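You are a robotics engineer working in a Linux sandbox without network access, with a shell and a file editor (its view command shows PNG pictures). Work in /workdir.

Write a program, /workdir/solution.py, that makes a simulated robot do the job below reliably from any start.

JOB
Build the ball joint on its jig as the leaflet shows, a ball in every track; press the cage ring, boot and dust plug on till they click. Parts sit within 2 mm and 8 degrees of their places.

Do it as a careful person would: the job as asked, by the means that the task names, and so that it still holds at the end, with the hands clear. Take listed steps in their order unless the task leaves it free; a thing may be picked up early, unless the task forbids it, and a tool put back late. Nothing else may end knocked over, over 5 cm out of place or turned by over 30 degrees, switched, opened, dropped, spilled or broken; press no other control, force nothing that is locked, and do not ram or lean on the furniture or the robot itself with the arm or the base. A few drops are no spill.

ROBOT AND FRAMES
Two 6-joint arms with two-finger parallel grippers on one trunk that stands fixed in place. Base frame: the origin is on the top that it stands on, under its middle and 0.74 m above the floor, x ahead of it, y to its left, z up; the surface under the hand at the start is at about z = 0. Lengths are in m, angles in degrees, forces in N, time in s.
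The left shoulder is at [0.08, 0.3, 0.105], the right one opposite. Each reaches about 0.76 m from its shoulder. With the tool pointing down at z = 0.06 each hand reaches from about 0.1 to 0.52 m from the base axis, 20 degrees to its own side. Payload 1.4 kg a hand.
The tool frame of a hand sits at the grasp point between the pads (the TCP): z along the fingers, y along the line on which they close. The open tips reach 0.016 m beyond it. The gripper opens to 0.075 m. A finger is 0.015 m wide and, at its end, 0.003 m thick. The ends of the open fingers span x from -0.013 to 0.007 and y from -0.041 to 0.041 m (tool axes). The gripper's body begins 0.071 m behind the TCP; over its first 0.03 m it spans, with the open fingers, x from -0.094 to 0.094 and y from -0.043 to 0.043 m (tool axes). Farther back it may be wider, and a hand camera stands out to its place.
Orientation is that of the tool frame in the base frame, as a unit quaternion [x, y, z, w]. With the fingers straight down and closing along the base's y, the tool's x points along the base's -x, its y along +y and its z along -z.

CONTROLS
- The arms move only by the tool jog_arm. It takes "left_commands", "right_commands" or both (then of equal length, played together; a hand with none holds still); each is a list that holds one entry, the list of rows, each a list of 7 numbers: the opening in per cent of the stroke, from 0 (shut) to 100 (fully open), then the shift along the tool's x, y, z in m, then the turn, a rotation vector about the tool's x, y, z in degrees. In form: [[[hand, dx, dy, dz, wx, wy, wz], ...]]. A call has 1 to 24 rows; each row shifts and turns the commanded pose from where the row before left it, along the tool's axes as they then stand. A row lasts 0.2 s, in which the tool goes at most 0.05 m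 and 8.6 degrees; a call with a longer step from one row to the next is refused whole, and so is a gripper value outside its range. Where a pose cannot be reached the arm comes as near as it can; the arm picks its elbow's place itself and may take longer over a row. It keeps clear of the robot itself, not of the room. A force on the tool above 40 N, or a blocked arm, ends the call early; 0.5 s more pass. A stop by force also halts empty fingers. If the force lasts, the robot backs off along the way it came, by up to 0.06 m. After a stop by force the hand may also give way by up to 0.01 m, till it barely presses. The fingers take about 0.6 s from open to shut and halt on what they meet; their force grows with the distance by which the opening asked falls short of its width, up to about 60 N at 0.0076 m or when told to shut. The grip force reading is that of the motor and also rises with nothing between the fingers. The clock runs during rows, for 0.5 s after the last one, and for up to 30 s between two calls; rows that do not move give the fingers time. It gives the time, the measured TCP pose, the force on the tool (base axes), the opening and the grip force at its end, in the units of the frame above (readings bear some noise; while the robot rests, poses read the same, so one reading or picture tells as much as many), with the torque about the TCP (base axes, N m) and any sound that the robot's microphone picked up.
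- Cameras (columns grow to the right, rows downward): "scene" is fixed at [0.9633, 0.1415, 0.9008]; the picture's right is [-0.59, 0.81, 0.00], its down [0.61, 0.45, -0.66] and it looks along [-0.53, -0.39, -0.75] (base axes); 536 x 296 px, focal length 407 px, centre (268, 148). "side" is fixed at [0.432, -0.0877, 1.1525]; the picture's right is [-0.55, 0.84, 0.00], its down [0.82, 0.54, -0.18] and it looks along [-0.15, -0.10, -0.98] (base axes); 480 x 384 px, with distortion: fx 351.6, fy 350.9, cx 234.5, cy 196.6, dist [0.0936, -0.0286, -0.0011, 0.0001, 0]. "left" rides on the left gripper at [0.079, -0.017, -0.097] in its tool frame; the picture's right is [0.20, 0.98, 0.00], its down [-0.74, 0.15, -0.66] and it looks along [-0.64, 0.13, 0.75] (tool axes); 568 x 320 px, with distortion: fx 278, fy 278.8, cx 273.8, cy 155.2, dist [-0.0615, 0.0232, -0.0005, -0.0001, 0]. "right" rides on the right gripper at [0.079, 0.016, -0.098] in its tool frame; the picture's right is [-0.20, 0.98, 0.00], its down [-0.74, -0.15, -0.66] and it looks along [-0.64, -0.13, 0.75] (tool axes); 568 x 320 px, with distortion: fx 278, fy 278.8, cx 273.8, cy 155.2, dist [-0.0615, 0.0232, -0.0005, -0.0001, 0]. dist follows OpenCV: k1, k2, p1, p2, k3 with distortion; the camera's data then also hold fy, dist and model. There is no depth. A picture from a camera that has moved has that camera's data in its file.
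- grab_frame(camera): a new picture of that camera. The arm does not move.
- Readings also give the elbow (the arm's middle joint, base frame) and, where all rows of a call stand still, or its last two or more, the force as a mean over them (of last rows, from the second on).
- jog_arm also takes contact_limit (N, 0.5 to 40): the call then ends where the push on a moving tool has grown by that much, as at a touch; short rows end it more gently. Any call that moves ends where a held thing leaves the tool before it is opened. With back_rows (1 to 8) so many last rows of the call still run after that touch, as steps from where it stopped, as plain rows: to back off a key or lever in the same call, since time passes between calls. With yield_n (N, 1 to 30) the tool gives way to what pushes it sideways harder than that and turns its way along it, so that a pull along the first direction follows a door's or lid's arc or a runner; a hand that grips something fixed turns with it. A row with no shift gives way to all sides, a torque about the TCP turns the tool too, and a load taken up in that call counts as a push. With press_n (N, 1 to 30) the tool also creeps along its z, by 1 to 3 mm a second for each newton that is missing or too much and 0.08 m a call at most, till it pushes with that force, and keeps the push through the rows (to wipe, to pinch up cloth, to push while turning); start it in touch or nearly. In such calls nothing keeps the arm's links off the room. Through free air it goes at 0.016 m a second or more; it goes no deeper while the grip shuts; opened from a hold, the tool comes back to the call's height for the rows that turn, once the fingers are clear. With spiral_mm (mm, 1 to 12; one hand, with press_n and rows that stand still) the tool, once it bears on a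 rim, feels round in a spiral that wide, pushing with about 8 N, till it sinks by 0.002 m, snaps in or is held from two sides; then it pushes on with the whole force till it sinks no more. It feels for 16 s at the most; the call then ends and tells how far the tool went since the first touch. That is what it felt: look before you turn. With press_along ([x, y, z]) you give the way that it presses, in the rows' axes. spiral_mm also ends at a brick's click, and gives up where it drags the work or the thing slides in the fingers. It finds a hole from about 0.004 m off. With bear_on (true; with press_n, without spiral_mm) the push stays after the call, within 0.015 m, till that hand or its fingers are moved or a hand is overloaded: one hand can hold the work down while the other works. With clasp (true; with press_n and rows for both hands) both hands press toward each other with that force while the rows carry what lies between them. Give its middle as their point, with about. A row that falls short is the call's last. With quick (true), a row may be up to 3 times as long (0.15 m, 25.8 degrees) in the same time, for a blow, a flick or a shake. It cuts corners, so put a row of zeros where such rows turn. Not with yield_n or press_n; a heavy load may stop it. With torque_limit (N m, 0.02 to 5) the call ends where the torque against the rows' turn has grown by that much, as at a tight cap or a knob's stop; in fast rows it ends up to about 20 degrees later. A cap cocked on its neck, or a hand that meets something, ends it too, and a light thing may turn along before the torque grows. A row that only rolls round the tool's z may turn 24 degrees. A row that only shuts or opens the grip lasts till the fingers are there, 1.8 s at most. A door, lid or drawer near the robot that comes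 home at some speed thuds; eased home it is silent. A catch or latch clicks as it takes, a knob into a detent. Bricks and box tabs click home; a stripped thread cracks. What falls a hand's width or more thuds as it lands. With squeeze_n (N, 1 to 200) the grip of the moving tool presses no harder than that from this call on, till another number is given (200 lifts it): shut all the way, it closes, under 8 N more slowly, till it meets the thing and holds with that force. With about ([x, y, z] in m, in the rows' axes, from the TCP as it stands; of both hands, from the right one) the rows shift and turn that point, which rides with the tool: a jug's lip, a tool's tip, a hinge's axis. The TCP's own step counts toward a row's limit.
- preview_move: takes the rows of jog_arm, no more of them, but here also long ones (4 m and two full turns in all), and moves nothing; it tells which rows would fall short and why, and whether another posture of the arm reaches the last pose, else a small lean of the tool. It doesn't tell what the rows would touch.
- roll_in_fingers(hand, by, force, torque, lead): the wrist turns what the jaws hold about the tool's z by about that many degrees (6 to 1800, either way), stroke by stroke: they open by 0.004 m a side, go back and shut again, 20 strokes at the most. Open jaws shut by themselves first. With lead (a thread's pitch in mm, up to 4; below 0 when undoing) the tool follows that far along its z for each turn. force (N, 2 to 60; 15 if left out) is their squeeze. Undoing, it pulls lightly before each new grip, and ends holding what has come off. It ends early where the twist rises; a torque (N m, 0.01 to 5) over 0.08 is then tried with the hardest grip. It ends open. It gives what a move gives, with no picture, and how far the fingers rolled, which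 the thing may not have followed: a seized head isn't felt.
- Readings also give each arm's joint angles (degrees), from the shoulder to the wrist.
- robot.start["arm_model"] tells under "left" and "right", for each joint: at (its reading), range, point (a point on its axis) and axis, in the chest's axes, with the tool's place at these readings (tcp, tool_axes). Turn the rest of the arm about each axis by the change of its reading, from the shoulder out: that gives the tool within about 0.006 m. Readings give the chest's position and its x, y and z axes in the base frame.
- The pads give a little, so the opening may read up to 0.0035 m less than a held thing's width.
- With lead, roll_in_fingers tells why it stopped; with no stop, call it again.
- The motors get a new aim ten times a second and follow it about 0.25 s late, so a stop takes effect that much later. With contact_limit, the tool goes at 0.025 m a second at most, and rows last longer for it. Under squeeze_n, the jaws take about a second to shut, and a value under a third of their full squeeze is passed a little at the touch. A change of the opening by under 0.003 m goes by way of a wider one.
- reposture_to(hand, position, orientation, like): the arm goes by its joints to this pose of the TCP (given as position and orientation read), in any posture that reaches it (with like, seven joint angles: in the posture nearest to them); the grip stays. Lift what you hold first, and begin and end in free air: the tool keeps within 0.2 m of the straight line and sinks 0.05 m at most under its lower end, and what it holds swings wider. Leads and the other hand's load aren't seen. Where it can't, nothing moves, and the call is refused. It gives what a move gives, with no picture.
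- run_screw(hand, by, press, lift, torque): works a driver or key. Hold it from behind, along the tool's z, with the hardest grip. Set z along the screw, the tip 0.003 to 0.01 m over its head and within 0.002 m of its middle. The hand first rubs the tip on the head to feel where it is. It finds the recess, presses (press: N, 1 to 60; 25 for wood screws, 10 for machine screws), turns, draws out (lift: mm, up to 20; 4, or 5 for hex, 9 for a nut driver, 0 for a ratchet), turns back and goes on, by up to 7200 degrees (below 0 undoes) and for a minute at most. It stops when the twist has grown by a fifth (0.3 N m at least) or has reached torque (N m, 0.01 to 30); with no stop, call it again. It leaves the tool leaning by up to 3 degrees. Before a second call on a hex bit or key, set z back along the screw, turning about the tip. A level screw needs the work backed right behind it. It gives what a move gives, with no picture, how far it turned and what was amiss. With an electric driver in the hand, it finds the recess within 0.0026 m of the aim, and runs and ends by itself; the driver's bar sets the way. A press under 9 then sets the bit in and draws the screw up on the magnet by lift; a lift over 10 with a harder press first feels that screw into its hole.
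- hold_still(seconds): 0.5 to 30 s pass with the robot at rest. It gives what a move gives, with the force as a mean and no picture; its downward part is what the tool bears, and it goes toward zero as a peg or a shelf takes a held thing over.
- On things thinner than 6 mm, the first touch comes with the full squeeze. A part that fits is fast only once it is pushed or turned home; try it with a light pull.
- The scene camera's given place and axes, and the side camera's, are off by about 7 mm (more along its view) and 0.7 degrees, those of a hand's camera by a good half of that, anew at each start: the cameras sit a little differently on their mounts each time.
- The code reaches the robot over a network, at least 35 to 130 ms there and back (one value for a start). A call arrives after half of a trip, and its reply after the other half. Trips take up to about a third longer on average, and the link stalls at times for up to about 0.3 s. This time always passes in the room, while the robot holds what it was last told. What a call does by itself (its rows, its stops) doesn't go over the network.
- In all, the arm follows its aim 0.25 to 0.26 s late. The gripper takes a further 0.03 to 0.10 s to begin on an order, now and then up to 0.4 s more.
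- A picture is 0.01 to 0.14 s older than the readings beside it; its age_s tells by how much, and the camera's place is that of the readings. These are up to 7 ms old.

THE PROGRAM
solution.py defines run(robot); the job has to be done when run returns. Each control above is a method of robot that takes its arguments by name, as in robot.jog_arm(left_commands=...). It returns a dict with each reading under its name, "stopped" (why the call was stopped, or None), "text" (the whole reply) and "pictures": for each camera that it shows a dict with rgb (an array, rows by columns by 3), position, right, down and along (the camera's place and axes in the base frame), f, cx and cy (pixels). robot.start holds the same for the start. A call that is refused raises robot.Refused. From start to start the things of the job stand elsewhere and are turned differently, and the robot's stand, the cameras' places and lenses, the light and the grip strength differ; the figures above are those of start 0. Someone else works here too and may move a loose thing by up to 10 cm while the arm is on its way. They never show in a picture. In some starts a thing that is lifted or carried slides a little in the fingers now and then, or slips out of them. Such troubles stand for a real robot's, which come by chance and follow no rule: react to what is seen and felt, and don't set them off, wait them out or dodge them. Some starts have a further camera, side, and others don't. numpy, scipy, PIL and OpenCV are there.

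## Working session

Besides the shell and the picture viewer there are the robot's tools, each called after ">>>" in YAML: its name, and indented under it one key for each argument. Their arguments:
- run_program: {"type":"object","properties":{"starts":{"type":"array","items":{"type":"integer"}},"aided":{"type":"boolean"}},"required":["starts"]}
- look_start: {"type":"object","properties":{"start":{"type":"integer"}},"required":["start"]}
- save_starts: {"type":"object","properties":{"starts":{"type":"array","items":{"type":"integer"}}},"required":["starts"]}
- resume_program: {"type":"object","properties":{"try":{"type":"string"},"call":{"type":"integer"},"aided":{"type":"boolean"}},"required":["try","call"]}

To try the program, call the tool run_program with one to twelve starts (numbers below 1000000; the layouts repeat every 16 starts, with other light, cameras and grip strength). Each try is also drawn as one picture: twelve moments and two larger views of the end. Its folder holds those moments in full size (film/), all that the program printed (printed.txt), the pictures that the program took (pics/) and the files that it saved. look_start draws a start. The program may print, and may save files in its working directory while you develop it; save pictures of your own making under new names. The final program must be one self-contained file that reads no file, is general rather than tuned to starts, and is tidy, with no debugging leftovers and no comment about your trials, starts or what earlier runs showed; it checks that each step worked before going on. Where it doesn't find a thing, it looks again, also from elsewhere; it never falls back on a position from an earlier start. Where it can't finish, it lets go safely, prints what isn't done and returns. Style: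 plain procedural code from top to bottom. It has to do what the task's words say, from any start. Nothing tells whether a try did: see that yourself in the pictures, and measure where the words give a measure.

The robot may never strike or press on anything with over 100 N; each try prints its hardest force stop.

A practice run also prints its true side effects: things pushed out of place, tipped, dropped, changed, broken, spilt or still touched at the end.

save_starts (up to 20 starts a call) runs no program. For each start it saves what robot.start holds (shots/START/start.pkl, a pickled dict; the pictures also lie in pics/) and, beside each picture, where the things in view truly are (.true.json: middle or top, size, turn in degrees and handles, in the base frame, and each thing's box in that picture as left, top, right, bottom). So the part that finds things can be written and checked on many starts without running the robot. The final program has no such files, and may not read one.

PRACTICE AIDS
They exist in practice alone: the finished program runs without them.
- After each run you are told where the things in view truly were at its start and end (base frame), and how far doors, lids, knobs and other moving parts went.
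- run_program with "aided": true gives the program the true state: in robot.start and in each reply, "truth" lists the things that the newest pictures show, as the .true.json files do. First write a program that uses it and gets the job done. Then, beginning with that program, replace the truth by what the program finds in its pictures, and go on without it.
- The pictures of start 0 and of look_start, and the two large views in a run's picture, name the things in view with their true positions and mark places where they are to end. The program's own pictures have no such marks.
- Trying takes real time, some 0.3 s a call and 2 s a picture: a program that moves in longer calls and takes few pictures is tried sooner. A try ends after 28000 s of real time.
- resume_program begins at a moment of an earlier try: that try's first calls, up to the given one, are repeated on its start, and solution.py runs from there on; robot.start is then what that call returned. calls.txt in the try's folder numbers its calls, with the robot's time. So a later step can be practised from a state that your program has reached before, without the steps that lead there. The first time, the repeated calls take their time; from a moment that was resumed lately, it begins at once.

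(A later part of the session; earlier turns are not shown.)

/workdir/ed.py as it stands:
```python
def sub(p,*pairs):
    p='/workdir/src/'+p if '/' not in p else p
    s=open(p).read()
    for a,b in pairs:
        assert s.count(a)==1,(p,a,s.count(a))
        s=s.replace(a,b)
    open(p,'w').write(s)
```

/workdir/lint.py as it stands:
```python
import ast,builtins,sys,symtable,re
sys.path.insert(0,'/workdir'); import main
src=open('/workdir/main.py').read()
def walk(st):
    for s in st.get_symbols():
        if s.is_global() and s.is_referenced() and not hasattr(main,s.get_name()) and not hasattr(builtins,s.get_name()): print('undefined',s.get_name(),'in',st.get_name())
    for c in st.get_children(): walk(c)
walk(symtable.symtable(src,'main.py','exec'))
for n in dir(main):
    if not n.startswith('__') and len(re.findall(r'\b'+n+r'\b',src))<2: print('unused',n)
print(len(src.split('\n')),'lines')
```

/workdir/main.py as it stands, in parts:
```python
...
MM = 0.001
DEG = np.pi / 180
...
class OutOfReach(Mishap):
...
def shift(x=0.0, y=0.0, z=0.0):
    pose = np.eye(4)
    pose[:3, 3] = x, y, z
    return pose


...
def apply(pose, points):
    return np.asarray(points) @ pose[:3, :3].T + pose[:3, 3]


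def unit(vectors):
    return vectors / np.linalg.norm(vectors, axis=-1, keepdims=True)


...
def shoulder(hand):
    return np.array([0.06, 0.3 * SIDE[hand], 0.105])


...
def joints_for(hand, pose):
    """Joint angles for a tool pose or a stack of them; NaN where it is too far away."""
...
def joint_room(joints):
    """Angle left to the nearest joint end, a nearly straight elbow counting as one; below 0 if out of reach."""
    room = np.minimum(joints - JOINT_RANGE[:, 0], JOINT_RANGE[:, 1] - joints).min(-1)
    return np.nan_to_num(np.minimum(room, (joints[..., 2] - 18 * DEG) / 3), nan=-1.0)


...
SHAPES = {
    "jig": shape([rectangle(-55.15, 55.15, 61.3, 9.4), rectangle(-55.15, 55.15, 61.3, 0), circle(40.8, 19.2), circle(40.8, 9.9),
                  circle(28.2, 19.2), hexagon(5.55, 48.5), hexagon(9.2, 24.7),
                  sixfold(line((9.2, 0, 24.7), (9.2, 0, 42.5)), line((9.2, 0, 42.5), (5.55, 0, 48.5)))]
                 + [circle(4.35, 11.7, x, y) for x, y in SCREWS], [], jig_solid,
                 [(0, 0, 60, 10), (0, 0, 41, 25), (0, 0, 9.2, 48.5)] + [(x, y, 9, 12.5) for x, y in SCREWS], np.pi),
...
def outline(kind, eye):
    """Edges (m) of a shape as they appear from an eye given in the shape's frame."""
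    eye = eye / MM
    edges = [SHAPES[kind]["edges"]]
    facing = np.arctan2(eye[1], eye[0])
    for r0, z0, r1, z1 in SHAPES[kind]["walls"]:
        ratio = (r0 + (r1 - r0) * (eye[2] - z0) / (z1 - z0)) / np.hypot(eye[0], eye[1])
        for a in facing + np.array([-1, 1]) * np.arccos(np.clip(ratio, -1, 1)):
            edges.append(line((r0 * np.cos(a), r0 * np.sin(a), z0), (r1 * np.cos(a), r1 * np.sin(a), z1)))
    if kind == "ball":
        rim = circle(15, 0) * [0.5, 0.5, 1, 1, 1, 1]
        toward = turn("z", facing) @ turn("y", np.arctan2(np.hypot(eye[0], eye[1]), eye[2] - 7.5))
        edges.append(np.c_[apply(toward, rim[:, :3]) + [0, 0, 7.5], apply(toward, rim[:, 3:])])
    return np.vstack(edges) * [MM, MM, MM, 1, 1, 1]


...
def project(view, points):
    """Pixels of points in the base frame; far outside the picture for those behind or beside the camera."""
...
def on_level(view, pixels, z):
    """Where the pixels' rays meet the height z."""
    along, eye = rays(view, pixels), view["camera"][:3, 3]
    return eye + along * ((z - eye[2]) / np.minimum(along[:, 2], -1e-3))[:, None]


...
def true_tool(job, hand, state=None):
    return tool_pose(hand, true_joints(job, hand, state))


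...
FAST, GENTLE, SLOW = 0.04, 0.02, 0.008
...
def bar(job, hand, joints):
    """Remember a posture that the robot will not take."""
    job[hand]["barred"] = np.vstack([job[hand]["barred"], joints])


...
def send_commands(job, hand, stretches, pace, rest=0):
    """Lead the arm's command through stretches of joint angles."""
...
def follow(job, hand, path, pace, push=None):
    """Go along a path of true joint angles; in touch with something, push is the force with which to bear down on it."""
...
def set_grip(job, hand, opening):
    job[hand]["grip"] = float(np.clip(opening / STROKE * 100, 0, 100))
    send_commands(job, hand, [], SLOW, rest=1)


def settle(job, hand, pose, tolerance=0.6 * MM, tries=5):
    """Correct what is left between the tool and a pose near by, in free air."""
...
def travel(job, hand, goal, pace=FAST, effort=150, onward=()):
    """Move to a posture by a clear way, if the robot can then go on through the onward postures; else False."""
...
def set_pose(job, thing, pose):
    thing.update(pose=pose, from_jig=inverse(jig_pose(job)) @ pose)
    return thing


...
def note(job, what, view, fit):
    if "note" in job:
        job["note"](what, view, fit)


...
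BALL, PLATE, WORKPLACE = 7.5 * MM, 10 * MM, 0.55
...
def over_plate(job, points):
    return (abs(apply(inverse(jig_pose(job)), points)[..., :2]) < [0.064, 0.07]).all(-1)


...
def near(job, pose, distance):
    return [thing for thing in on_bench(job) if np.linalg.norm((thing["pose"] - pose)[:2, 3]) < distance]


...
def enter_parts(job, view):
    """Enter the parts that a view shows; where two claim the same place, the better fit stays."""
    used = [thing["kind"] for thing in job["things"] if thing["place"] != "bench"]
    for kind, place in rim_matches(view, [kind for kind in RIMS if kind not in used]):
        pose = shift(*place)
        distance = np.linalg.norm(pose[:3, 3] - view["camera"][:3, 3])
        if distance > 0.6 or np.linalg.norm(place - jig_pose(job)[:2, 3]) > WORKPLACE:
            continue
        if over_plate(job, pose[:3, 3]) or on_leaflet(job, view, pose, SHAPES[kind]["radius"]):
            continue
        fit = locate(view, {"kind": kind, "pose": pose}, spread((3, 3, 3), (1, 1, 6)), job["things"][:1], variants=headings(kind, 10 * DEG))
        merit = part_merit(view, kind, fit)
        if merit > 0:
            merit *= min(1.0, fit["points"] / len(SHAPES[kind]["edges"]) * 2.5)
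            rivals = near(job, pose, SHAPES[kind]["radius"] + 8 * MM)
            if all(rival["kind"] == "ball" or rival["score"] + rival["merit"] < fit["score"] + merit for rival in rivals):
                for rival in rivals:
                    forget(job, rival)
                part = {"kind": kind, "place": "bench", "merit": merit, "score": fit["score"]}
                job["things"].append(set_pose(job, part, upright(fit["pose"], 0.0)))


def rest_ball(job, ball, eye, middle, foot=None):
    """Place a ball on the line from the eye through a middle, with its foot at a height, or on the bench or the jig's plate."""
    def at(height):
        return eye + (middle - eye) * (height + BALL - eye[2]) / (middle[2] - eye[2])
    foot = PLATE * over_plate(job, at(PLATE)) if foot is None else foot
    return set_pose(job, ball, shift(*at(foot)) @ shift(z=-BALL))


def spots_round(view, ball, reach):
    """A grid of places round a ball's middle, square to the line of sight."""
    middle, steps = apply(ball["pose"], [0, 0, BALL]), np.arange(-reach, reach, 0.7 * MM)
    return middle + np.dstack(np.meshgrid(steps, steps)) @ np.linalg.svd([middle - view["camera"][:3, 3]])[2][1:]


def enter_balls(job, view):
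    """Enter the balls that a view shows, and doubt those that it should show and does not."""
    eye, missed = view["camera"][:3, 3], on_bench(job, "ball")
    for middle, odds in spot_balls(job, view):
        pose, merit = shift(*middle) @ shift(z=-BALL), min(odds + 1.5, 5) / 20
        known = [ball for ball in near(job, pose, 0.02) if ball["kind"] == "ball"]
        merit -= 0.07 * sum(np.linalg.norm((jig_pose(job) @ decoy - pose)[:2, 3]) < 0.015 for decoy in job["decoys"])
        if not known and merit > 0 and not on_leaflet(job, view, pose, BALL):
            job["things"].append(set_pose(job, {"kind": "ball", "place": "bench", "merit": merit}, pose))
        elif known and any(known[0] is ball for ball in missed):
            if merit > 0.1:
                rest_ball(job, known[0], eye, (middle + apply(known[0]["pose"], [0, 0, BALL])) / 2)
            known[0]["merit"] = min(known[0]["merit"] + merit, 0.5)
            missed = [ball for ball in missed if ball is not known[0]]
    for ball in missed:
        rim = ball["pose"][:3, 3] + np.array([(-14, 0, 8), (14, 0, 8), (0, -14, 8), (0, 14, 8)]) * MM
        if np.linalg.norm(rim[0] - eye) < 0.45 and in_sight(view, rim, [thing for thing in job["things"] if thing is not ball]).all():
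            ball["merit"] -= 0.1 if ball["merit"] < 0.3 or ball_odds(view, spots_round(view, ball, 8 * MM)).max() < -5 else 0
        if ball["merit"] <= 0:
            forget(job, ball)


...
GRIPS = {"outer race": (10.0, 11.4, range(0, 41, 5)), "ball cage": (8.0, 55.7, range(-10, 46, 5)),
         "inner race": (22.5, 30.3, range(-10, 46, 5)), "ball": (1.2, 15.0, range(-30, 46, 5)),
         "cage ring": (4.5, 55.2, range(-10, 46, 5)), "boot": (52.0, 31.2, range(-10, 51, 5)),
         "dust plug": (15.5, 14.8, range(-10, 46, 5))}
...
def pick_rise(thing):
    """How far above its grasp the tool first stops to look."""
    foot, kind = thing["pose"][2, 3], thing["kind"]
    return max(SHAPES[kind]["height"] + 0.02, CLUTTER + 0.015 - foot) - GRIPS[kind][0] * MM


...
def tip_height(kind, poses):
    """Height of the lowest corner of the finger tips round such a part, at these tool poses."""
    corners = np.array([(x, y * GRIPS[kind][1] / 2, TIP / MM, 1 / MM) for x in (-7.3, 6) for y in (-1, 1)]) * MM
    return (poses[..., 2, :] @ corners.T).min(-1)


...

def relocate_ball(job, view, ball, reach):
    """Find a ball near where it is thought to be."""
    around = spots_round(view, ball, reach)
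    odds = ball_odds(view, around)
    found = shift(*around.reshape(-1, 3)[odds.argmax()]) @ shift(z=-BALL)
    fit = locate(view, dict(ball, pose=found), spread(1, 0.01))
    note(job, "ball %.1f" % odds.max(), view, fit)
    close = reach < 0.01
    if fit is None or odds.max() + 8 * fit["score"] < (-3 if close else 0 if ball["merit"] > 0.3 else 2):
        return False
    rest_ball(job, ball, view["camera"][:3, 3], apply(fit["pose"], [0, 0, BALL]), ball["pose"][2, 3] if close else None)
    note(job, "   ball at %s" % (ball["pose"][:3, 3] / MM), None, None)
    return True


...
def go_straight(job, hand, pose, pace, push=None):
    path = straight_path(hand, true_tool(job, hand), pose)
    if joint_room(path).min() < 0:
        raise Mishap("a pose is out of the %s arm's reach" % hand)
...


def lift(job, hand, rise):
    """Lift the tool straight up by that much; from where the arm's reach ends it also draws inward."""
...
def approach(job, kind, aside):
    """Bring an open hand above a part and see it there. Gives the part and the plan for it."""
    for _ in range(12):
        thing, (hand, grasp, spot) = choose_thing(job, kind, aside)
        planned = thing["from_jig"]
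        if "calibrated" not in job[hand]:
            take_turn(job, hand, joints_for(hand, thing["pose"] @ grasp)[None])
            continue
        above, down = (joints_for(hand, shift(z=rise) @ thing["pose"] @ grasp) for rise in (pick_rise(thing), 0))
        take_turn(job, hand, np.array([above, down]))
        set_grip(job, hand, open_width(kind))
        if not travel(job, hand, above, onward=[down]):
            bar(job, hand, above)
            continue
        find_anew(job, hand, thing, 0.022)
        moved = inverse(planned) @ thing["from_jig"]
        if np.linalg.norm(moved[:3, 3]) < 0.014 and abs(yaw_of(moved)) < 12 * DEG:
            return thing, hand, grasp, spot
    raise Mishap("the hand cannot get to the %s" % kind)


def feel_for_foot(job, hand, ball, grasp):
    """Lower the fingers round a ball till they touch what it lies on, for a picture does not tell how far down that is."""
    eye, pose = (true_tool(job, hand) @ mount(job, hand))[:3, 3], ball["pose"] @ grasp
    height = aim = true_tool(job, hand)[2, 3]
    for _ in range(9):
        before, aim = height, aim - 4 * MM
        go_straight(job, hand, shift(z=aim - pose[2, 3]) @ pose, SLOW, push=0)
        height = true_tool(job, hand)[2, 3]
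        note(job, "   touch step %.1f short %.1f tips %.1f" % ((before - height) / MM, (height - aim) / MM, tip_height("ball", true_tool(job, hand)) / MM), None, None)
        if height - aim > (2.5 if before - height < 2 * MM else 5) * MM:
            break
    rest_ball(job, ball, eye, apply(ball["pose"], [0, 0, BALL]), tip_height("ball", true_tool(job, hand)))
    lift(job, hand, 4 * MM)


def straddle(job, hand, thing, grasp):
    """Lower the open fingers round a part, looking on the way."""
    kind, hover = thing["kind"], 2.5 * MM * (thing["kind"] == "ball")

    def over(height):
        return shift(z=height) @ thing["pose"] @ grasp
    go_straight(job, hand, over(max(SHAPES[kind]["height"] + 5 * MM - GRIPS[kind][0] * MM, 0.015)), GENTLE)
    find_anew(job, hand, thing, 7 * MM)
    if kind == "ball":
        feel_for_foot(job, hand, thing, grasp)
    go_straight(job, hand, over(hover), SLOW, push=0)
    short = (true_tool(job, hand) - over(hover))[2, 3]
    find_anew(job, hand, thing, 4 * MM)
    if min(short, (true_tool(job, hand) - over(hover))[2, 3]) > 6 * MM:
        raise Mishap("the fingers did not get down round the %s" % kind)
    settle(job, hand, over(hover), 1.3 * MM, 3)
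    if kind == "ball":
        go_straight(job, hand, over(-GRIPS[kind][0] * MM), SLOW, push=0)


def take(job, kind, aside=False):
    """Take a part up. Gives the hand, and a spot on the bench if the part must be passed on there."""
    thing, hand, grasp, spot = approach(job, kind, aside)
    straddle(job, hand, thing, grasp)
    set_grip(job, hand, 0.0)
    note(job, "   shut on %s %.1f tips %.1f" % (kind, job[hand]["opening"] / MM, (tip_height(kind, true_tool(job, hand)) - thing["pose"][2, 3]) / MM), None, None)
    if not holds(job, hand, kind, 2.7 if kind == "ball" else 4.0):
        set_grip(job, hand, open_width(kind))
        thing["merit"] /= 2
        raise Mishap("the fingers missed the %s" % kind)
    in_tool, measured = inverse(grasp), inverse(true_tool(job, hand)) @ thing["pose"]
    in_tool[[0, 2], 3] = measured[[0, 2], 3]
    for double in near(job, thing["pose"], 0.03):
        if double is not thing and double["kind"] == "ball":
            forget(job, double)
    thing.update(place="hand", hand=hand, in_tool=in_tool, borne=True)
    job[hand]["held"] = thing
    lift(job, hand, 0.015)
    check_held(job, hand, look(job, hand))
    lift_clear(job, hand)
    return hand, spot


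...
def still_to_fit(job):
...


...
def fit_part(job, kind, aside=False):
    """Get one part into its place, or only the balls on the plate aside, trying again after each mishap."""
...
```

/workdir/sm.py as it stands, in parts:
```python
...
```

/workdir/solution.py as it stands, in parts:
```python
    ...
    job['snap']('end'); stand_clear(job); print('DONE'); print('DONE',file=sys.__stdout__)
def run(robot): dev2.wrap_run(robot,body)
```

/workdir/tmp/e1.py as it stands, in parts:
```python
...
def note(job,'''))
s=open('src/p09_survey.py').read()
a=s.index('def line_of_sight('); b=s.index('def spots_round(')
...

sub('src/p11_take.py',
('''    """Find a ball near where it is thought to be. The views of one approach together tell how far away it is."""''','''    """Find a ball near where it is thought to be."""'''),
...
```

View /workdir/tmp/m1.png

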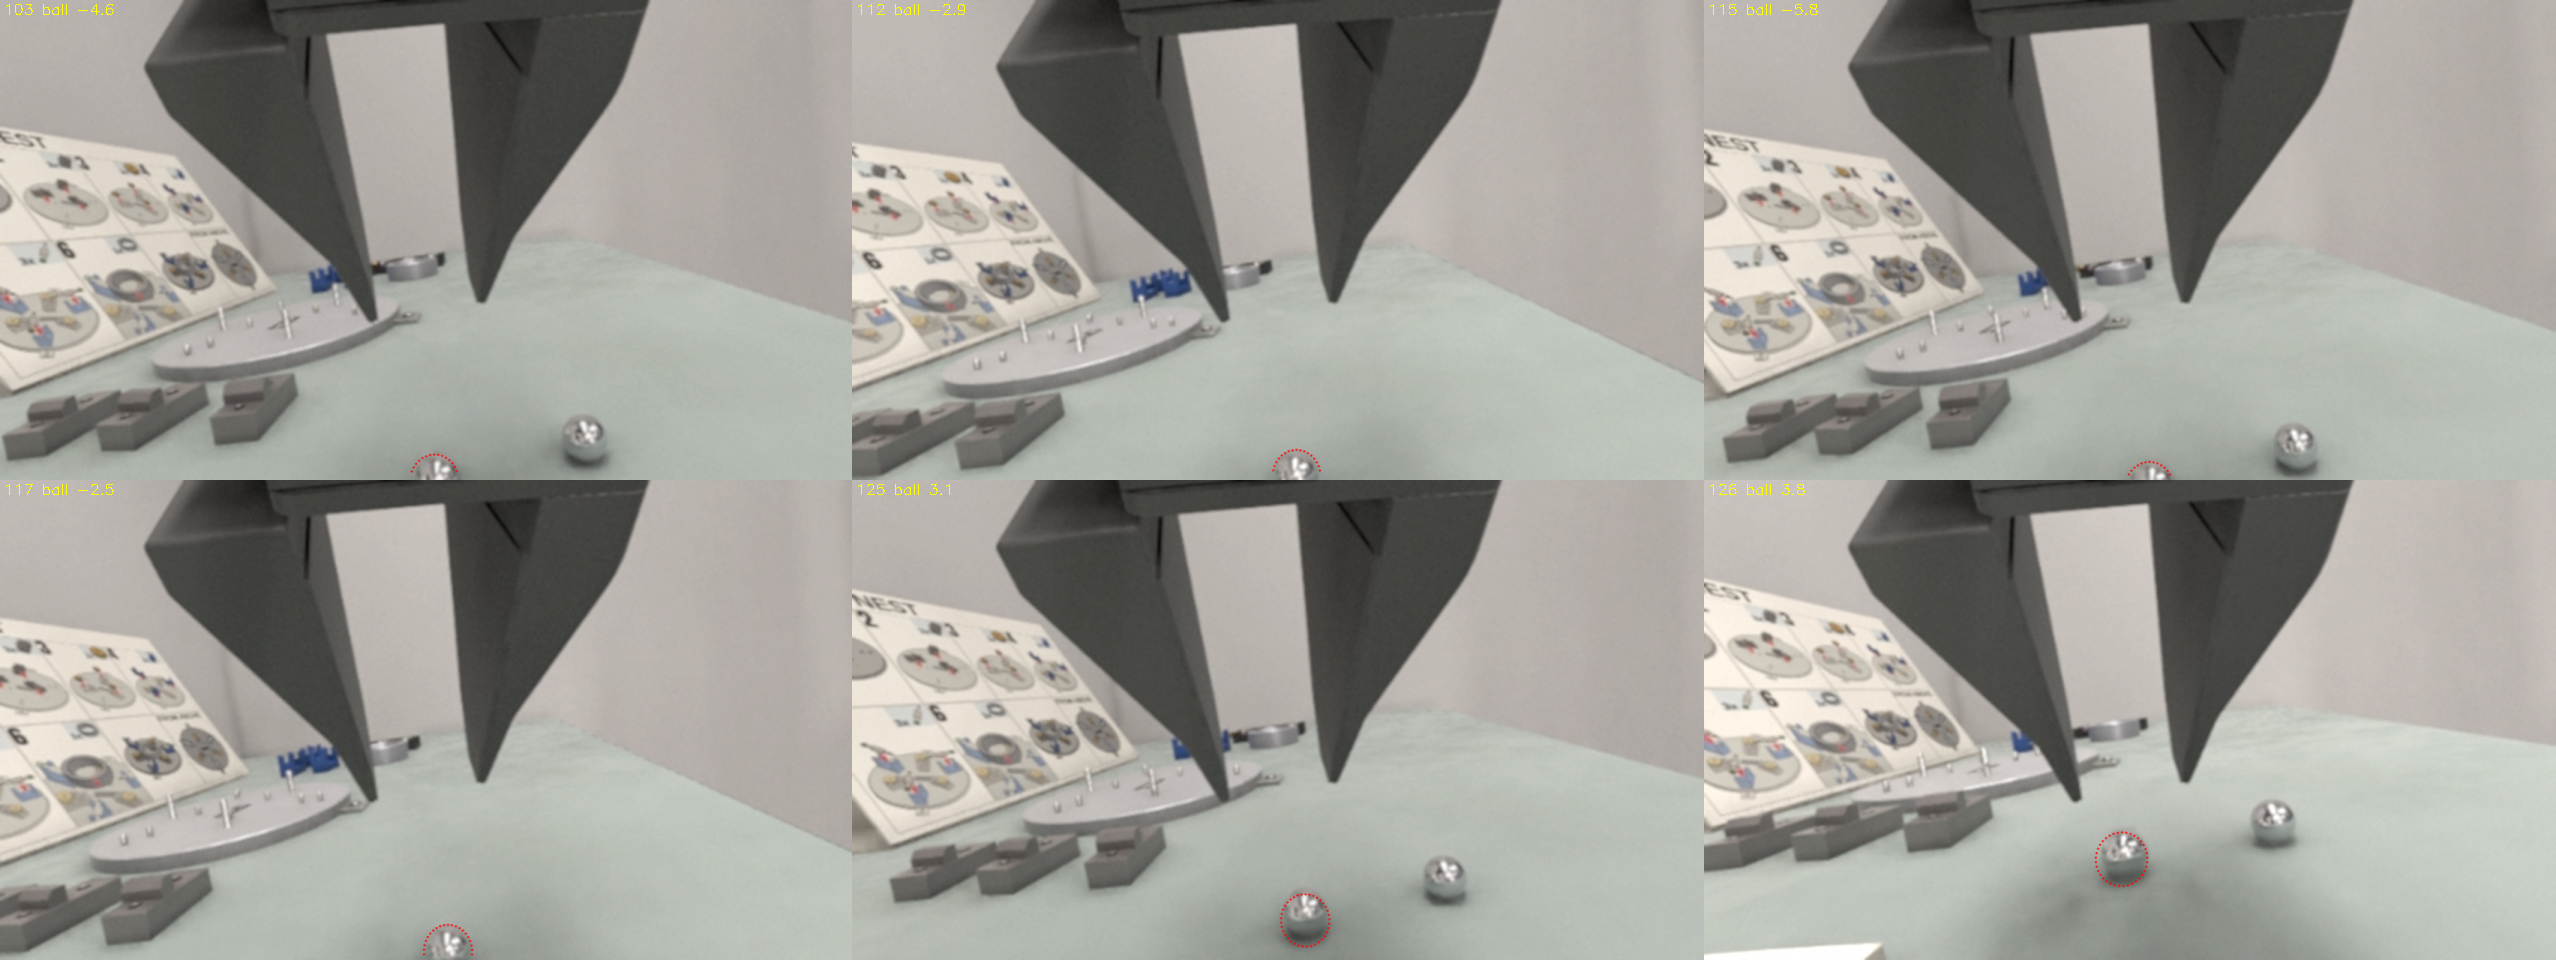

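```bash
cd /workdir && awk '/SNAP 390/,/dust plug/' runs/020_start28/out.txt | cut -c1-150 | head -50; echo; awk '/SNAP 109/,/SNAP 1[5-9]. ball/' runs/020_start29/out.txt | cut -c1-170 | head -40
```

```text
SNAP 390 boot clock None
394 #139 boot 0.77 234 [ 291.72 -206.78   -0.98] y0.0 t0.6 TRUE c [ 294. -207.   35.] d [-2.12  0.55 -1.23] yaw 22.0 tilt 0
396 #140 boot 0.78 291 [ 292.09 -205.72   -0.3 ] y-0.0 t0.3 TRUE c [ 294. -207.   35.] d [-1.85  1.49 -0.55] yaw 22.0 tilt 0
398 #141 boot 0.82 321 [ 292.05 -204.6     0.09] y-0.1 t0.2 TRUE c [ 294. -207.   35.] d [-1.95  2.52 -0.16] yaw 22.0 tilt 0
401     shut on boot 30.8 tips 53.0 
403 #142 held boot 0.76 297 [ 288.79 -205.75   13.46] y-0.2 t0.6 TRUE c [ 291. -207.   48.] d [-1.96  1.51  0.21] yaw 23.0 tilt 0
409 #143 held boot 0.75 297 [278.79  74.03  66.51] y-14.4 t0.4 TRUE c [283.  71. 100.] d [-4.27  3.27  1.26] yaw 8.0 tilt 1
409 #144 jig 0.81 57 [278.22  73.86   1.68] y0.7 t0.4 
419 #145 held boot 0.75 296 [278.17  73.34  53.24] y-13.9 t0.3 TRUE c [283.  71.  89.] d [-4.87  2.18 -1.01] yaw 9.0 tilt 0
419 #146 jig 0.81 72 [277.27  72.39  -0.78] y0.7 t0.1 
419  off [ 1.22  0.04 54.  ] 0.4 tilt 0.4 
426 #147 held boot 0.75 297 [276.7   73.01  51.69] y-14.1 t0.1 TRUE c [282.  70.  85.] d [-5.22  3.02  1.44] yaw 9.0 tilt 0
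426 #148 jig 0.80 82 [278.33  73.48   0.34] y0.7 t0.2 
426  off [-1.29  0.88 51.35] 0.2 tilt 0.3 
433 #149 held boot 0.75 296 [276.68  72.21  54.48] y-14.5 t0.3 TRUE c [283.  70.  89.] d [-6.16  2.16  0.23] yaw 8.0 tilt 0
433 #150 jig 0.79 72 [276.78  72.62  -0.2 ] y0.8 t0.1 
433  off [-0.45 -0.18 54.68] -0.3 tilt 0.2 
435 #151 held boot 0.75 297 [279.61  73.59  48.6 ] y-14.4 t0.6 TRUE c [285.  71.  84.] d [-5.62  2.27 -0.65] yaw 8.0 tilt 1
435 #152 jig 0.80 79 [277.21  72.48  -0.23] y0.7 t0.1 
435  down [ 2.44 -0.97 48.82] -0.1 tilt 0.7 of 43.5  
439 #153 held boot 0.74 297 [279.32  73.51  49.04] y-14.5 t0.4 TRUE c [285.  71.  83.] d [-5.77  2.29  0.79] yaw 8.0 tilt 0
439 #154 jig 0.79 83 [277.25  72.83   0.31] y0.7 t0.1 
439  down [ 1.95 -0.99 48.75] -0.2 tilt 0.4 of 43.5  
442 #155 held boot 0.75 297 [279.4   73.5   48.64] y-14.6 t0.4 TRUE c [284.  71.  83.] d [-4.67  2.29  0.39] yaw 8.0 tilt 0
442 #156 jig 0.79 80 [277.49  72.88  -0.05] y0.6 t0.1 
442  down [ 1.82 -0.92 48.67] -0.3 tilt 0.3 of 43.5  
446 #157 held boot 0.75 297 [279.2   73.26  48.43] y-14.6 t0.4 TRUE c [284.  70.  83.] d [-4.87  3.03  0.18] yaw 8.0 tilt 0
446 #158 jig 0.80 81 [277.4   72.68   0.04] y0.6 t0.2 
446  down [ 1.68 -0.91 48.4 ] -0.2 tilt 0.4 of 43.5  
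trying again: the boot does not go in
451 #159 held boot 0.75 297 [278.32  71.9   71.41] y-14.4 t0.1 TRUE c [283.  69. 106.] d [-4.76  2.94  0.16] yaw 8.0 tilt 0
451 #160 jig 0.78 46 [277.79  72.45   1.3 ] y0.5 t0.2 
458 #161 held boot 0.76 297 [277.23  73.27  52.36] y-14.6 t0.7 TRUE c [283.  70.  88.] d [-5.64  2.84 -0.89] yaw 8.0 tilt 1
458 #162 jig 0.79 79 [277.26  72.93  -0.49] y0.8 t0.1 
458  off [ 0.2   0.3  52.83] -0.4 tilt 0.7 
460 #163 held boot 0.75 297 [277.96  72.05  44.29] y-14.2 t0.2 TRUE c [283.  69.  80.] d [-5.11  2.94 -0.96] yaw 9.0 tilt 0
460 #164 jig 0.81 86 [277.27  72.8   -0.7 ] y0.8 t0.1 
460  down [-0.05 -0.98 44.9 ] 0.1 tilt 0.3 of 43.5  
461  press 5 [-0.41 -0.28 39.82]  
462  press 9 [-0.62 -0.05 38.77] snap 
466 #165 jig 0.75 329 [277.99  73.49   0.06] y0.7 t0.2 
466 #166 mounted boot 0.77 267 [277.27  72.51  39.17] y-14.3 t0.1 TRUE c [283.  70.  74.] d [-5.65  2.54 -0.08] yaw 9.0 tilt 0
SNAP 466 dust plug clock None

SNAP 109 inner race clock None
115 #45 inner race 0.56 187 [262.04  24.39   0.15] y26.5 t0.9 TRUE c [252.  28.  17.] d [10.3  -3.68  0.15] yaw 27.0 tilt 0
117 #46 inner race 0.53 184 [262.77  23.93   0.75] y26.5 t0.4 TRUE c [252.  28.  17.] d [10.87 -4.13  0.75] yaw 27.0 tilt 0
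119 #47 inner race 0.46 171 [262.26  23.54   0.51] y25.9 t1.0 TRUE c [252.  28.  17.] d [10.55 -4.54  0.5 ] yaw 27.0 tilt 0
120     shut on inner race 29.0 tips 22.7 
122 #48 held inner race 0.59 141 [264.05  23.02  13.72] y26.3 t0.8 TRUE c [253.  28.  29.] d [11.26 -5.08  1.72] yaw 27.0 tilt 1
trying again: the left arm was stopped (stopped in row 3 (left hand): the held thing left the tool; the commanded pose is now the measured one)
the inner race is not in its place
127 #49 jig 
127 #50 perched inner race 
130 #51 jig 0.75 920 [293.99 171.7   -1.73] y0.0 t0.5 
130 #52 perched inner race 0.25 176 [286.97 189.14  34.04] y21.8 t13.8 TRUE c [244.  26.  17.] d [ 46.69 164.76  33.55] yaw 25.0 tilt 0
133 #53 jig 0.72 855 [294.98 166.01  -0.11] y-0.1 t0.5 
133 #54 perched inner race 0.19 151 [283.98 165.85  31.75] y-5.9 t15.1 TRUE c [244.  26.  17.] d [ 43.65 142.32  31.16] yaw 25.0 tilt 0
136 #55 jig 0.75 864 [295.53 171.55  -1.55] y0.0 t0.4 
136 #56 perched inner race 0.22 191 [283.76 190.31  49.44] y25.1 t9.1 TRUE c [244.  26.  17.] d [ 37.43 162.99  49.23] yaw 25.0 tilt 0
140 #57 observe ring236,306:0.27 plug165,352:0.30 b345,65:0.50 b353,-2:0.50 b459,-123:0.40 boot153,140:0.36 b115,17:0.25 b83,-48:0.21 b97,-203:0.03 b166,-19:0.50 b411,-20
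145 #58 inner race 0.49 191 [254.55  22.17   1.72] y25.6 t0.9 TRUE c [244.  26.  17.] d [10.82 -3.84  1.72] yaw 25.0 tilt 0
147 #59 inner race 0.54 191 [255.17  22.43   0.07] y25.7 t1.0 TRUE c [244.  26.  17.] d [11.44 -3.66  0.07] yaw 25.0 tilt 0
149 #60 inner race 0.52 183 [255.45  21.84   0.12] y25.1 t1.0 TRUE c [244.  26.  17.] d [11.74 -4.09  0.11] yaw 25.0 tilt 0
151     shut on inner race 29.2 tips 21.7 
153 #61 held inner race 0.57 140 [255.73  22.51  13.65] y24.9 t0.8 TRUE c [243.  26.  29.] d [12.96 -3.52  1.65] yaw 25.0 tilt 1
159 #62 held inner race 0.59 140 [296.77 168.38  59.97] y0.6 t0.3 TRUE c [283. 169.  77.] d [13.7  -0.65 -0.03] yaw 0.0 tilt 1
159 #63 jig 0.77 592 [295.94 169.27  -0.11] y0.0 t0.3 
164 #64 held inner race 0.60 141 [294.4  168.83  51.67] y0.5 t0.3 TRUE c [282. 170.  69.] d [12.42 -1.26 -0.33] yaw 0.0 tilt 1
164 #65 jig 0.79 577 [295.23 168.88  -0.29] y-0.0 t0.1 
164  off [-0.8  -0.07 51.92] 0.5 tilt 0.3 
166 #66 held inner race 0.56 141 [295.24 168.98  28.14] y-0.4 t0.1 TRUE c [283. 170.  45.] d [12.21 -1.01  0.14] yaw 0.0 tilt 1
166 #67 jig 0.80 563 [295.07 168.76  -0.49] y0.0 t0.1 
166  down [ 0.16  0.19 28.58] -0.4 tilt 0.1 of 26.6  
170 #68 held inner race 0.53 142 [295.08 169.    26.17] y0.7 t0.7 TRUE c [283. 170.  42.] d [12.17 -1.2   1.17] yaw 0.0 tilt 1
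170 #69 jig 0.81 567 [295.1  168.69  -0.02] y-0.0 t0.1 
170  down [-0.03  0.27 26.17] 0.7 tilt 0.8 of 26.6  
174 #70 jig 0.76 812 [295.61 169.27   0.33] y0.0 t0.2 
174 #71 mounted inner race 0.71 175 [295.67 169.25  24.83] y0.9 t1.0 TRUE c [283. 170.  42.] d [12.96 -0.87 -0.18] yaw 0.0 tilt 0
SNAP 174 ball clock None
```

```bash
cd /workdir && cat > tmp/e3.py <<'EOF'
import sys; sys.path.insert(0,'/workdir')
from ed import sub
s=open('src/p09_survey.py').read()
a=s.index('def rest_ball('); b=s.index('def spots_round(')
s=s[:a]+s[b:]
open('src/p09_survey.py','w').write(s)
sub('p09_survey.py',
('''                rest_ball(job, known[0], eye, (middle + apply(known[0]["pose"], [0, 0, BALL])) / 2)''',
'''                x, y, _ = (middle + known[0]["pose"][:3, 3]) / 2
                set_pose(job, known[0], shift(x, y, PLATE * over_plate(job, [x, y, 0])))'''),
('''rivals = near(job, pose, SHAPES[kind]["radius"] + 8 * MM)''','''rivals = near(job, fit["pose"], SHAPES[kind]["radius"] + 8 * MM)'''))
sub('p11_take.py',
('''def relocate_ball(job, view, ball, reach):''','''def place_ball(job, ball, foot, sureness):
    """Put a ball where it best suits its lines of sight, the later ones counting more, and a height for its foot."""
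    eyes, ways = np.array(ball["sights"]).transpose(1, 0, 2)
    across = (np.eye(3) - ways[:, :, None] * ways[:, None]) * 0.7 ** np.arange(len(ways))[::-1, None, None]
    rows, targets = np.vstack([*across, [0, 0, sureness]]), np.r_[(across @ eyes[..., None]).ravel(), (foot + BALL) * sureness]
    set_pose(job, ball, shift(*np.linalg.lstsq(rows, targets, rcond=None)[0]) @ shift(z=-BALL))
    ball["foot"] = foot, sureness


def relocate_ball(job, view, ball, reach):'''),
('''    rest_ball(job, ball, view["camera"][:3, 3], apply(fit["pose"], [0, 0, BALL]), ball["pose"][2, 3] if close else None)
''','''    eye, middle = view["camera"][:3, 3], apply(fit["pose"], [0, 0, BALL])
    if not close:
        ball.update(sights=[], foot=(PLATE * over_plate(job, on_level(view, project(view, middle), BALL + PLATE)[0]), 0.2))
    ball["sights"].append((eye, unit(middle - eye)))
    place_ball(job, ball, *ball["foot"])
'''),
('''        above, down = (joints_for(hand, shift(z=rise) @ thing["pose"] @ grasp) for rise in (pick_rise(thing), 0))
''','''        pose = thing["pose"] @ grasp
        above, down = joints_for(hand, np.array([shift(*(np.r_[-pose[:2, 2], 1] * pick_rise(thing))) @ pose, pose]))
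'''),
('''        if not travel(job, hand, above, onward=[down]):
            bar(job, hand, above)
''','''        if joint_room(above) < 0 or not travel(job, hand, above, onward=[down]):
            bar(job, hand, joints_for(hand, shift(z=pick_rise(thing)) @ pose))
'''),
('''    if kind == "ball":
        go_straight(job, hand, over(-GRIPS[kind][0] * MM), SLOW, push=0)
''','''    if kind == "ball":
        go_straight(job, hand, over(0.0), SLOW, push=1.5)
'''),
('''    straddle(job, hand, thing, grasp)
    set_grip(job, hand, 0.0)
''','''    first_seen = thing["pose"]
    straddle(job, hand, thing, grasp)
    set_grip(job, hand, 0.0)
'''),
('''        thing["merit"] /= 2
''','''        set_pose(job, thing, first_seen)["merit"] /= 2
'''))
s=open('src/p11_take.py').read()
a=s.index('def feel_for_foot('); b=s.index('def straddle(')
s=s[:a]+'''def feel_for_foot(job, hand, ball):
    """Lower the fingers round a ball till they touch what it lies on, for a picture does not tell how far down that is."""
    start = true_tool(job, hand)
    step = max(4 * MM, np.linalg.norm((start[:3, 3] - shoulder(hand))[:2]) * 0.8 * DEG)
    path = joints_for(hand, np.array([shift(z=-drop) @ start for drop in np.arange(1, 12) * step]))
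    heights = [start[2, 3] + step, start[2, 3]]
    follow(job, hand, path[:1], SLOW, push=0)
    for onward in np.diff(path[joint_room(path) > 0], axis=0):
        heights.append(true_tool(job, hand)[2, 3])
        note(job, "   touch step %.1f of %.1f tips %.1f" % ((heights[-2] - heights[-1]) / MM, step / MM, tip_height("ball", true_tool(job, hand)) / MM), None, None)
        if len(heights) > 3 and heights[-2] - heights[-1] < 0.35 * step and heights[-3] - heights[-1] < step:
            break
        send_commands(job, hand, [[job[hand]["command"] + onward]], SLOW)
    place_ball(job, ball, tip_height("ball", true_tool(job, hand)), 1.0)
    lift(job, hand, step)


'''+s[b:]
s=s.replace('''        feel_for_foot(job, hand, thing, grasp)
''','''        settle(job, hand, over(0.015), 3 * MM, 2)
        feel_for_foot(job, hand, thing)
''').replace("heights = [start[2, 3] + step, start[2, 3]]","heights = [start[2, 3]]").replace("len(heights) > 3 and","len(heights) > 2 and")
open('src/p11_take.py','w').write(s)
EOF
python3 tmp/e3.py && ./build.sh && python3 lint.py; sed -i "s/dev2.wrap_run(robot,body)/dev2.wrap_run(robot,body2,('020_start31',300))/" solution.py; cat >> solution.py <<'EOF'
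def body2(job):
    for k in range(3):
        kind=still_to_fit(job)[0]; job['snap'](kind); fit_part(job,kind)
    print('DONE')
EOF
cat solution.py; grep -n "def place_ball" -A8 main.py
```

```text
undefined x in top
undefined y in top
undefined rim in top
2277 lines
import sys; sys.path.insert(0,'/workdir')
from main import *
import dev2
def body(job):
    prepare(job); print('missing',missing(job))
    while still_to_fit(job):
        kind=still_to_fit(job)[0]; job['snap'](kind); fit_part(job,kind)
    job['snap']('end'); stand_clear(job); print('DONE'); print('DONE',file=sys.__stdout__)
def run(robot): dev2.wrap_run(robot,body2,('020_start31',300))
def body2(job):
    for k in range(3):
        kind=still_to_fit(job)[0]; job['snap'](kind); fit_part(job,kind)
    print('DONE')
1709:def place_ball(job, ball, foot, sureness):
1710-    """Put a ball where it best suits its lines of sight, the later ones counting more, and a height for its foot."""
1711-    eyes, ways = np.array(ball["sights"]).transpose(1, 0, 2)
1712-    across = (np.eye(3) - ways[:, :, None] * ways[:, None]) * 0.7 ** np.arange(len(ways))[::-1, None, None]
1713-    rows, targets = np.vstack([*across, [0, 0, sureness]]), np.r_[(across @ eyes[..., None]).ravel(), (foot + BALL) * sureness]
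1714-    set_pose(job, ball, shift(*np.linalg.lstsq(rows, targets, rcond=None)[0]) @ shift(z=-BALL))
1715-    ball["foot"] = foot, sureness
1716-
1717-
```

>>> resume_program:
  try: "020_start31"
  call: 300
  aided: true

```text
start 31: the program ran to its end; ended at 1682 s after 942 calls; force stops 0; side effects: rr leaflet was pushed out of place; rr roller9 was pushed out of place; picture: runs/021_start31/film.png
truly, at the start (base frame, m): outer race middle [0.138, -0.089, 0.013], turned 79.0 degrees; ball cage middle [0.34, -0.249, 0.009], turned -149.0 degrees; inner race middle [0.469, 0.022, 0.017], turned 168.0 degrees; steel ball middle [0.649, -0.136, 0.008], turned -124.0 degrees; steel ball middle [0.479, -0.085, 0.008], turned 93.0 degrees; steel ball middle [0.383, -0.047, 0.018], turned -68.0 degrees; steel ball middle [0.665, -0.185, 0.008], turned -160.0 degrees; steel ball middle [0.429, -0.035, 0.008], turned 26.0 degrees; steel ball middle [0.543, 0.058, 0.008], turned -63.0 degrees; cage ring middle [0.132, 0.053, 0.006], turned -158.0 degrees; rubber boot middle [0.345, 0.133, 0.035], turned -161.0 degrees; dust plug middle [0.334, -0.165, 0.015], turned -166.0 degrees; leaflet middle [0.352, 0.346, 0.133], turned -2.0 degrees; ball holder middle [0.565, -0.037, 0.005], turned 0.0 degrees; stepped jaw middle [0.719, -0.033, 0.012], turned 4.0 degrees
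truly, at the end (base frame, m): outer race middle [0.33, -0.017, 0.033], turned 60.0 degrees; ball cage middle [0.33, -0.017, 0.034], turned -61.0 degrees; inner race middle [0.33, -0.017, 0.042], turned -180.0 degrees; steel ball middle [0.316, 0.007, 0.036], turned -41.0 degrees; steel ball middle [0.344, -0.041, 0.036], turned -174.0 degrees; steel ball middle [0.302, -0.017, 0.036], turned 2.0 degrees; steel ball middle [0.358, -0.017, 0.036], turned -156.0 degrees; steel ball middle [0.317, -0.041, 0.036], turned 36.0 degrees; steel ball middle [1.206, 0.207, 0.008], turned -81.0 degrees; cage ring middle [0.132, 0.053, 0.006], turned -158.0 degrees; rubber boot middle [0.345, 0.133, 0.035], turned -161.0 degrees; dust plug middle [0.334, -0.165, 0.015], turned -166.0 degrees; thumb nut middle [-0.145, -0.047, 0.007], turned -90.0 degrees; thumb nut middle [-0.215, -0.047, 0.007], turned -90.0 degrees; leaflet middle [0.354, 0.347, 0.133], turned -2.0 degrees; roller middle [-0.107, -0.176, 0.016], turned -179.0 degrees
 12, in body2
    kind=still_to_fit(job)[0]; job['snap'](kind); fit_part(job,kind)
                                                  ~~~~~~~~^^^^^^^^^^
  File "/workdir/main.py", line 2237, in fit_part
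    raise Trouble("the %s could not be fitted" % kind)
main.Trouble: the ball could not be fitted
```

```bash
cd /workdir; python3 sm.py 021; cat runs/021_start31/out.txt | grep -v " jig \|observe" | cut -c1-130 | awk '{ if ($2=="touch") printf "%s:%s/%s/%s ", $1,$4,$6,$8; else print }' | head -120
```

```text
021_start31 ball@300: the fingers missed the ball | ball@411: the ball is not where it was seen x7 | ball@411: the right arm fell short | ball@411: the ball is not where it was seen x2 | ball@411: the left arm was stopped (stopped in row 3 (left hand): the arm was blocked (forearm on something outside); th | ball@411: the left arm was stopped (stopped in row 2 (left hand): the arm was blocked; the commanded pose is now the mea | ball@411: the left arm was stopped (stopped in row 2 (left hand): the arm was blocked (forearm on something outside); th | ball@411: the left arm was stopped (stopped in row 15 (left hand): the arm was blocked; the commanded pose is now the me | ball@411: the left arm was stopped (stopped in row 3 (left hand): the arm was blocked (forearm on something outside); th | ball@411: the ball is not where it was seen x2 | ball@411: the left arm fell short | ball@411: the ball is not where it was seen | ball@411: the left arm was stopped (stopped in row 3 (left hand): the arm was blocked; the commanded pose is now the mea | ball@411: main.Trouble: the ball could not be fitted
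SNAP 300 ball clock None
306 #0 ball 4.1 0.36 37 [560.46  63.69   1.1 ] y-0.0 t0.0 TRUE c [543.  58.   8.] d [17.46  5.69  0.6 ] yaw 27.0 tilt 0
306     ball at [562.17  64.55  -0.  ] 
308 #1 ball 1.1 0.33 37 [562.07  65.65  -0.53] y0.0 t0.0 TRUE c [543.  58.   8.] d [19.07  7.65 -1.03] yaw 27.0 tilt 0
308     ball at [562.4   65.44  -0.52] 
311:7.3/8.6/7.6 312:6.7/8.6/1.0 313:0.3/8.6/0.7 316 #2 ball 2.4 0.45 37 [561.71  63.66  -0.75] y-0.0 t0.0 TRUE c [543.  58.   8.] d [18.71  5.66 -1.25] yaw 27.0 tilt 0
316     ball at [559.76  63.34   0.46] 
321     shut on ball 0.0 tips 0.4 
trying again: the fingers missed the ball
330 #3 ball 5.0 0.48 37 [ 673.31 -130.07   -2.07] y-0.0 t0.0 TRUE c [ 649. -136.    8.] d [24.31  5.93 -2.57] yaw 26.0 tilt 0
330     ball at [ 669.51 -130.85    0.  ] 
332 #4 ball 4.4 0.39 37 [ 668.09 -129.04   -1.35] y0.0 t0.0 TRUE c [ 649. -136.    8.] d [19.09  6.96 -1.85] yaw 26.0 tilt 0
332     ball at [ 674.07 -128.61   -3.24] 
335:5.9/8.8/13.3 336:5.8/8.8/7.5 337:9.2/8.8/-1.7 338:0.8/8.8/-2.3 339:0.5/8.8/-2.7 342 #5 ball 5.1 0.59 37 [ 675.96 -128.3    -2.65] y0.0 t0.0 TRUE c [ 649. -136.    8.] d [26.96  7.7  -3.15] yaw 26.0 tilt 0
342     ball at [ 673.01 -128.82   -2.51] 
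347     shut on ball 12.9 tips 0.2 
349 #6 held ball 0.00 0 [ 672.88 -129.47    8.08] y-0.2 t0.8 TRUE c [ 648. -137.   18.] d [24.98  7.55 -2.42] yaw 25.0 tilt 3
355 #7 held ball 0.00 0 [339.56  12.89  70.93] y0.7 t0.2 TRUE c [316.  10.  76.] d [23.54  2.87  2.43] yaw 2.0 tilt 35
360 #9 held ball 0.00 0 [339.51   9.82  50.19] y0.8 t0.3 TRUE c [316.   6.  56.] d [23.47  3.82  1.69] yaw 2.0 tilt 35
360  off [-1.69  0.32 49.86] -0.1 tilt 0.3 
365 #12 tracks [0.42] 
SNAP 365 ball clock None
371 #13 ball 3.8 0.40 30 [ 686.46 -180.09   -1.5 ] y-0.0 t0.0 TRUE c [ 665. -185.    8.] d [21.46  4.91 -2.  ] yaw -10.0 tilt 0
371     ball at [ 683.89 -180.58   -0.  ] 
373 #14 ball 2.7 0.35 37 [ 682.47 -180.42   -1.25] y0.0 t0.0 TRUE c [ 665. -185.    8.] d [17.47  4.58 -1.75] yaw -10.0 tilt 0
373     ball at [ 687.85 -179.51   -2.75] 
375:10.4/8.8/2.8 376:5.4/8.8/-2.5 377:0.7/8.8/-3.1 380 #15 ball 3.9 0.56 37 [ 691.2  -178.68   -3.42] y0.0 t0.0 TRUE c [ 665. -185.    8.] d [26.2   6.32 -3.92] yaw -10.0 tilt 0
380     ball at [ 688.65 -179.25   -3.05] 
384     shut on ball 12.9 tips 0.1 
386 #16 held ball 0.00 0 [ 687.97 -178.05    4.69] y0.0 t0.8 TRUE c [ 663. -184.   15.] d [25.06  6.01 -2.81] yaw -10.0 tilt 1
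391 #17 held ball 0.00 0 [380.19 -12.75  71.87] y1.1 t0.9 TRUE c [358. -18.  77.] d [22.1   5.17  2.37] yaw -9.0 tilt 35
397 #19 held ball 0.00 0 [381.81 -12.81  49.69] y1.1 t0.1 TRUE c [361. -16.  55.] d [20.8   3.2   2.19] yaw -9.0 tilt 35
397  off [ 1.53  0.17 49.6 ] 0.3 tilt 0.4 
402 #22 tracks [0.1] 
405 #24 tracks [0.1] 
408 #26 tracks [0.1] 
411 #28 tracks [0.1] 
SNAP 411 ball clock None
455 #43 ball -7.9 0.22 22 [338.64 -59.31 -13.43] y0.0 t0.0 TRUE c [344. -41.  36.] d [ -5.36 -18.31 -41.93] yaw -24.0 tilt 29
trying again: the ball is not where it was seen
480 #49 ball -2.7 0.25 37 [540.97 -51.11   4.67] y0.0 t0.0 TRUE c [358. -17.  36.] d [182.97 -34.11 -23.83] yaw -6.0 tilt 13
trying again: the ball is not where it was seen
513 #57 ball -2.5 0.22 37 [608.33  44.51  -5.45] y-0.0 t0.0 TRUE c [358. -17.  36.] d [250.33  61.51 -33.95] yaw -6.0 tilt 13
trying again: the ball is not where it was seen
540 #63 ball -3.3 0.26 37 [609.2  -44.96  -6.19] y0.0 t0.0 TRUE c [358. -17.  36.] d [251.2  -27.96 -34.69] yaw -6.0 tilt 13
trying again: the ball is not where it was seen
634 #85 ball -5.1 0.08 37 [500.4   20.34   0.65] y-0.0 t0.0 TRUE c [358. -17.  36.] d [142.4   37.34 -27.85] yaw -6.0 tilt 13
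trying again: the ball is not where it was seen
718 #104 ball 0.3 0.47 37 [ -76.82 -228.95   -2.3 ] y-0.0 t0.0 TRUE c [302. -17.  36.] d [-378.82 -211.95  -30.8 ] yaw -28.0 tilt 
718     ball at [ -77.72 -229.53    0.  ] 
720 #105 ball 0.8 0.50 37 [ -76.89 -229.23   -1.18] y0.0 t0.0 TRUE c [302. -17.  36.] d [-378.89 -212.23  -29.68] yaw -28.0 tilt 4
720     ball at [ -77.59 -229.62    0.09] 
723:-0.2/4.0/27.1 724:0.5/4.0/26.6 727 #106 ball -4.8 0.17 31 [ -89.65 -241.81   25.08] y-0.0 t0.0 TRUE c [302. -17.  36.] d [-391.65 -224.81   -3.42] yaw -28.0 tilt
trying again: the ball is not where it was seen
751 #112 ball -4.6 0.12 37 [ -93.95 -113.7    -2.54] y0.0 t0.0 TRUE c [302. -17.  36.] d [-395.95  -96.7   -31.04] yaw -28.0 tilt 
trying again: the ball is not where it was seen
trying again: the right arm fell short
838 #131 ball -1.8 0.18 37 [589.21 -61.08   7.28] y0.0 t0.0 TRUE c [358. -17.  36.] d [231.21 -44.08 -21.22] yaw -6.0 tilt 13
trying again: the ball is not where it was seen
884 #141 ball -2.5 0.28 37 [541.66  41.41  -0.35] y-0.0 t0.0 TRUE c [358. -17.  36.] d [183.66  58.41 -28.85] yaw -6.0 tilt 13
trying again: the ball is not where it was seen
trying again: the left arm was stopped (stopped in row 3 (left hand): the arm was blocked (forearm on something outside); the comm
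trying again: the left arm was stopped (stopped in row 2 (left hand): the arm was blocked; the commanded pose is now the measured 
trying again: the left arm was stopped (stopped in row 2 (left hand): the arm was blocked (forearm on something outside); the comm
trying again: the left arm was stopped (stopped in row 15 (left hand): the arm was blocked; the commanded pose is now the measured
trying again: the left arm was stopped (stopped in row 3 (left hand): the arm was blocked (forearm on something outside); the comm
1014 #165 ball -0.8 0.43 28 [ -97.57 -112.88    2.93] y-0.0 t0.0 TRUE c [302. -17.  36.] d [-399.57  -95.88  -25.57] yaw -28.0 til
1014     ball at [ -98.67 -113.08   -0.  ] 
1018 #166 ball -1.3 0.37 37 [ -97.66 -105.38    1.2 ] y-0.0 t0.0 TRUE c [302. -17.  36.] d [-399.66  -88.38  -27.3 ] yaw -28.0 til
trying again: the ball is not where it was seen
1060 #176 ball -5.7 0.04 32 [ -61.87 -181.84    5.88] y0.0 t0.0 TRUE c [302. -17.  36.] d [-363.87 -164.84  -22.62] yaw -28.0 tilt
trying again: the ball is not where it was seen
trying again: the left arm fell short
1170 #197 ball -2.7 0.25 37 [592.46  52.85   0.52] y-0.0 t0.0 TRUE c [358. -17.  36.] d [234.46  69.85 -27.98] yaw -6.0 tilt 13
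trying again: the ball is not where it was seen
trying again: the left arm was stopped (stopped in row 3 (left hand): the arm was blocked; the commanded pose is now the measured 
Traceback (most recent call last):
  File "/workdir/dev2.py", line 25, in wrap_run
    try: body(job)
         ~~~~^^^^^
  File "solution.py", line 12, in body2
    kind=still_to_fit(job)[0]; job['snap'](kind); fit_part(job,kind)
                                                  ~~~~~~~~^^^^^^^^^^
  File "/workdir/main.py", line 2237, in fit_part
    raise Trouble("the %s could not be fitted" % kind)
main.Trouble: the ball could not be fitted
```

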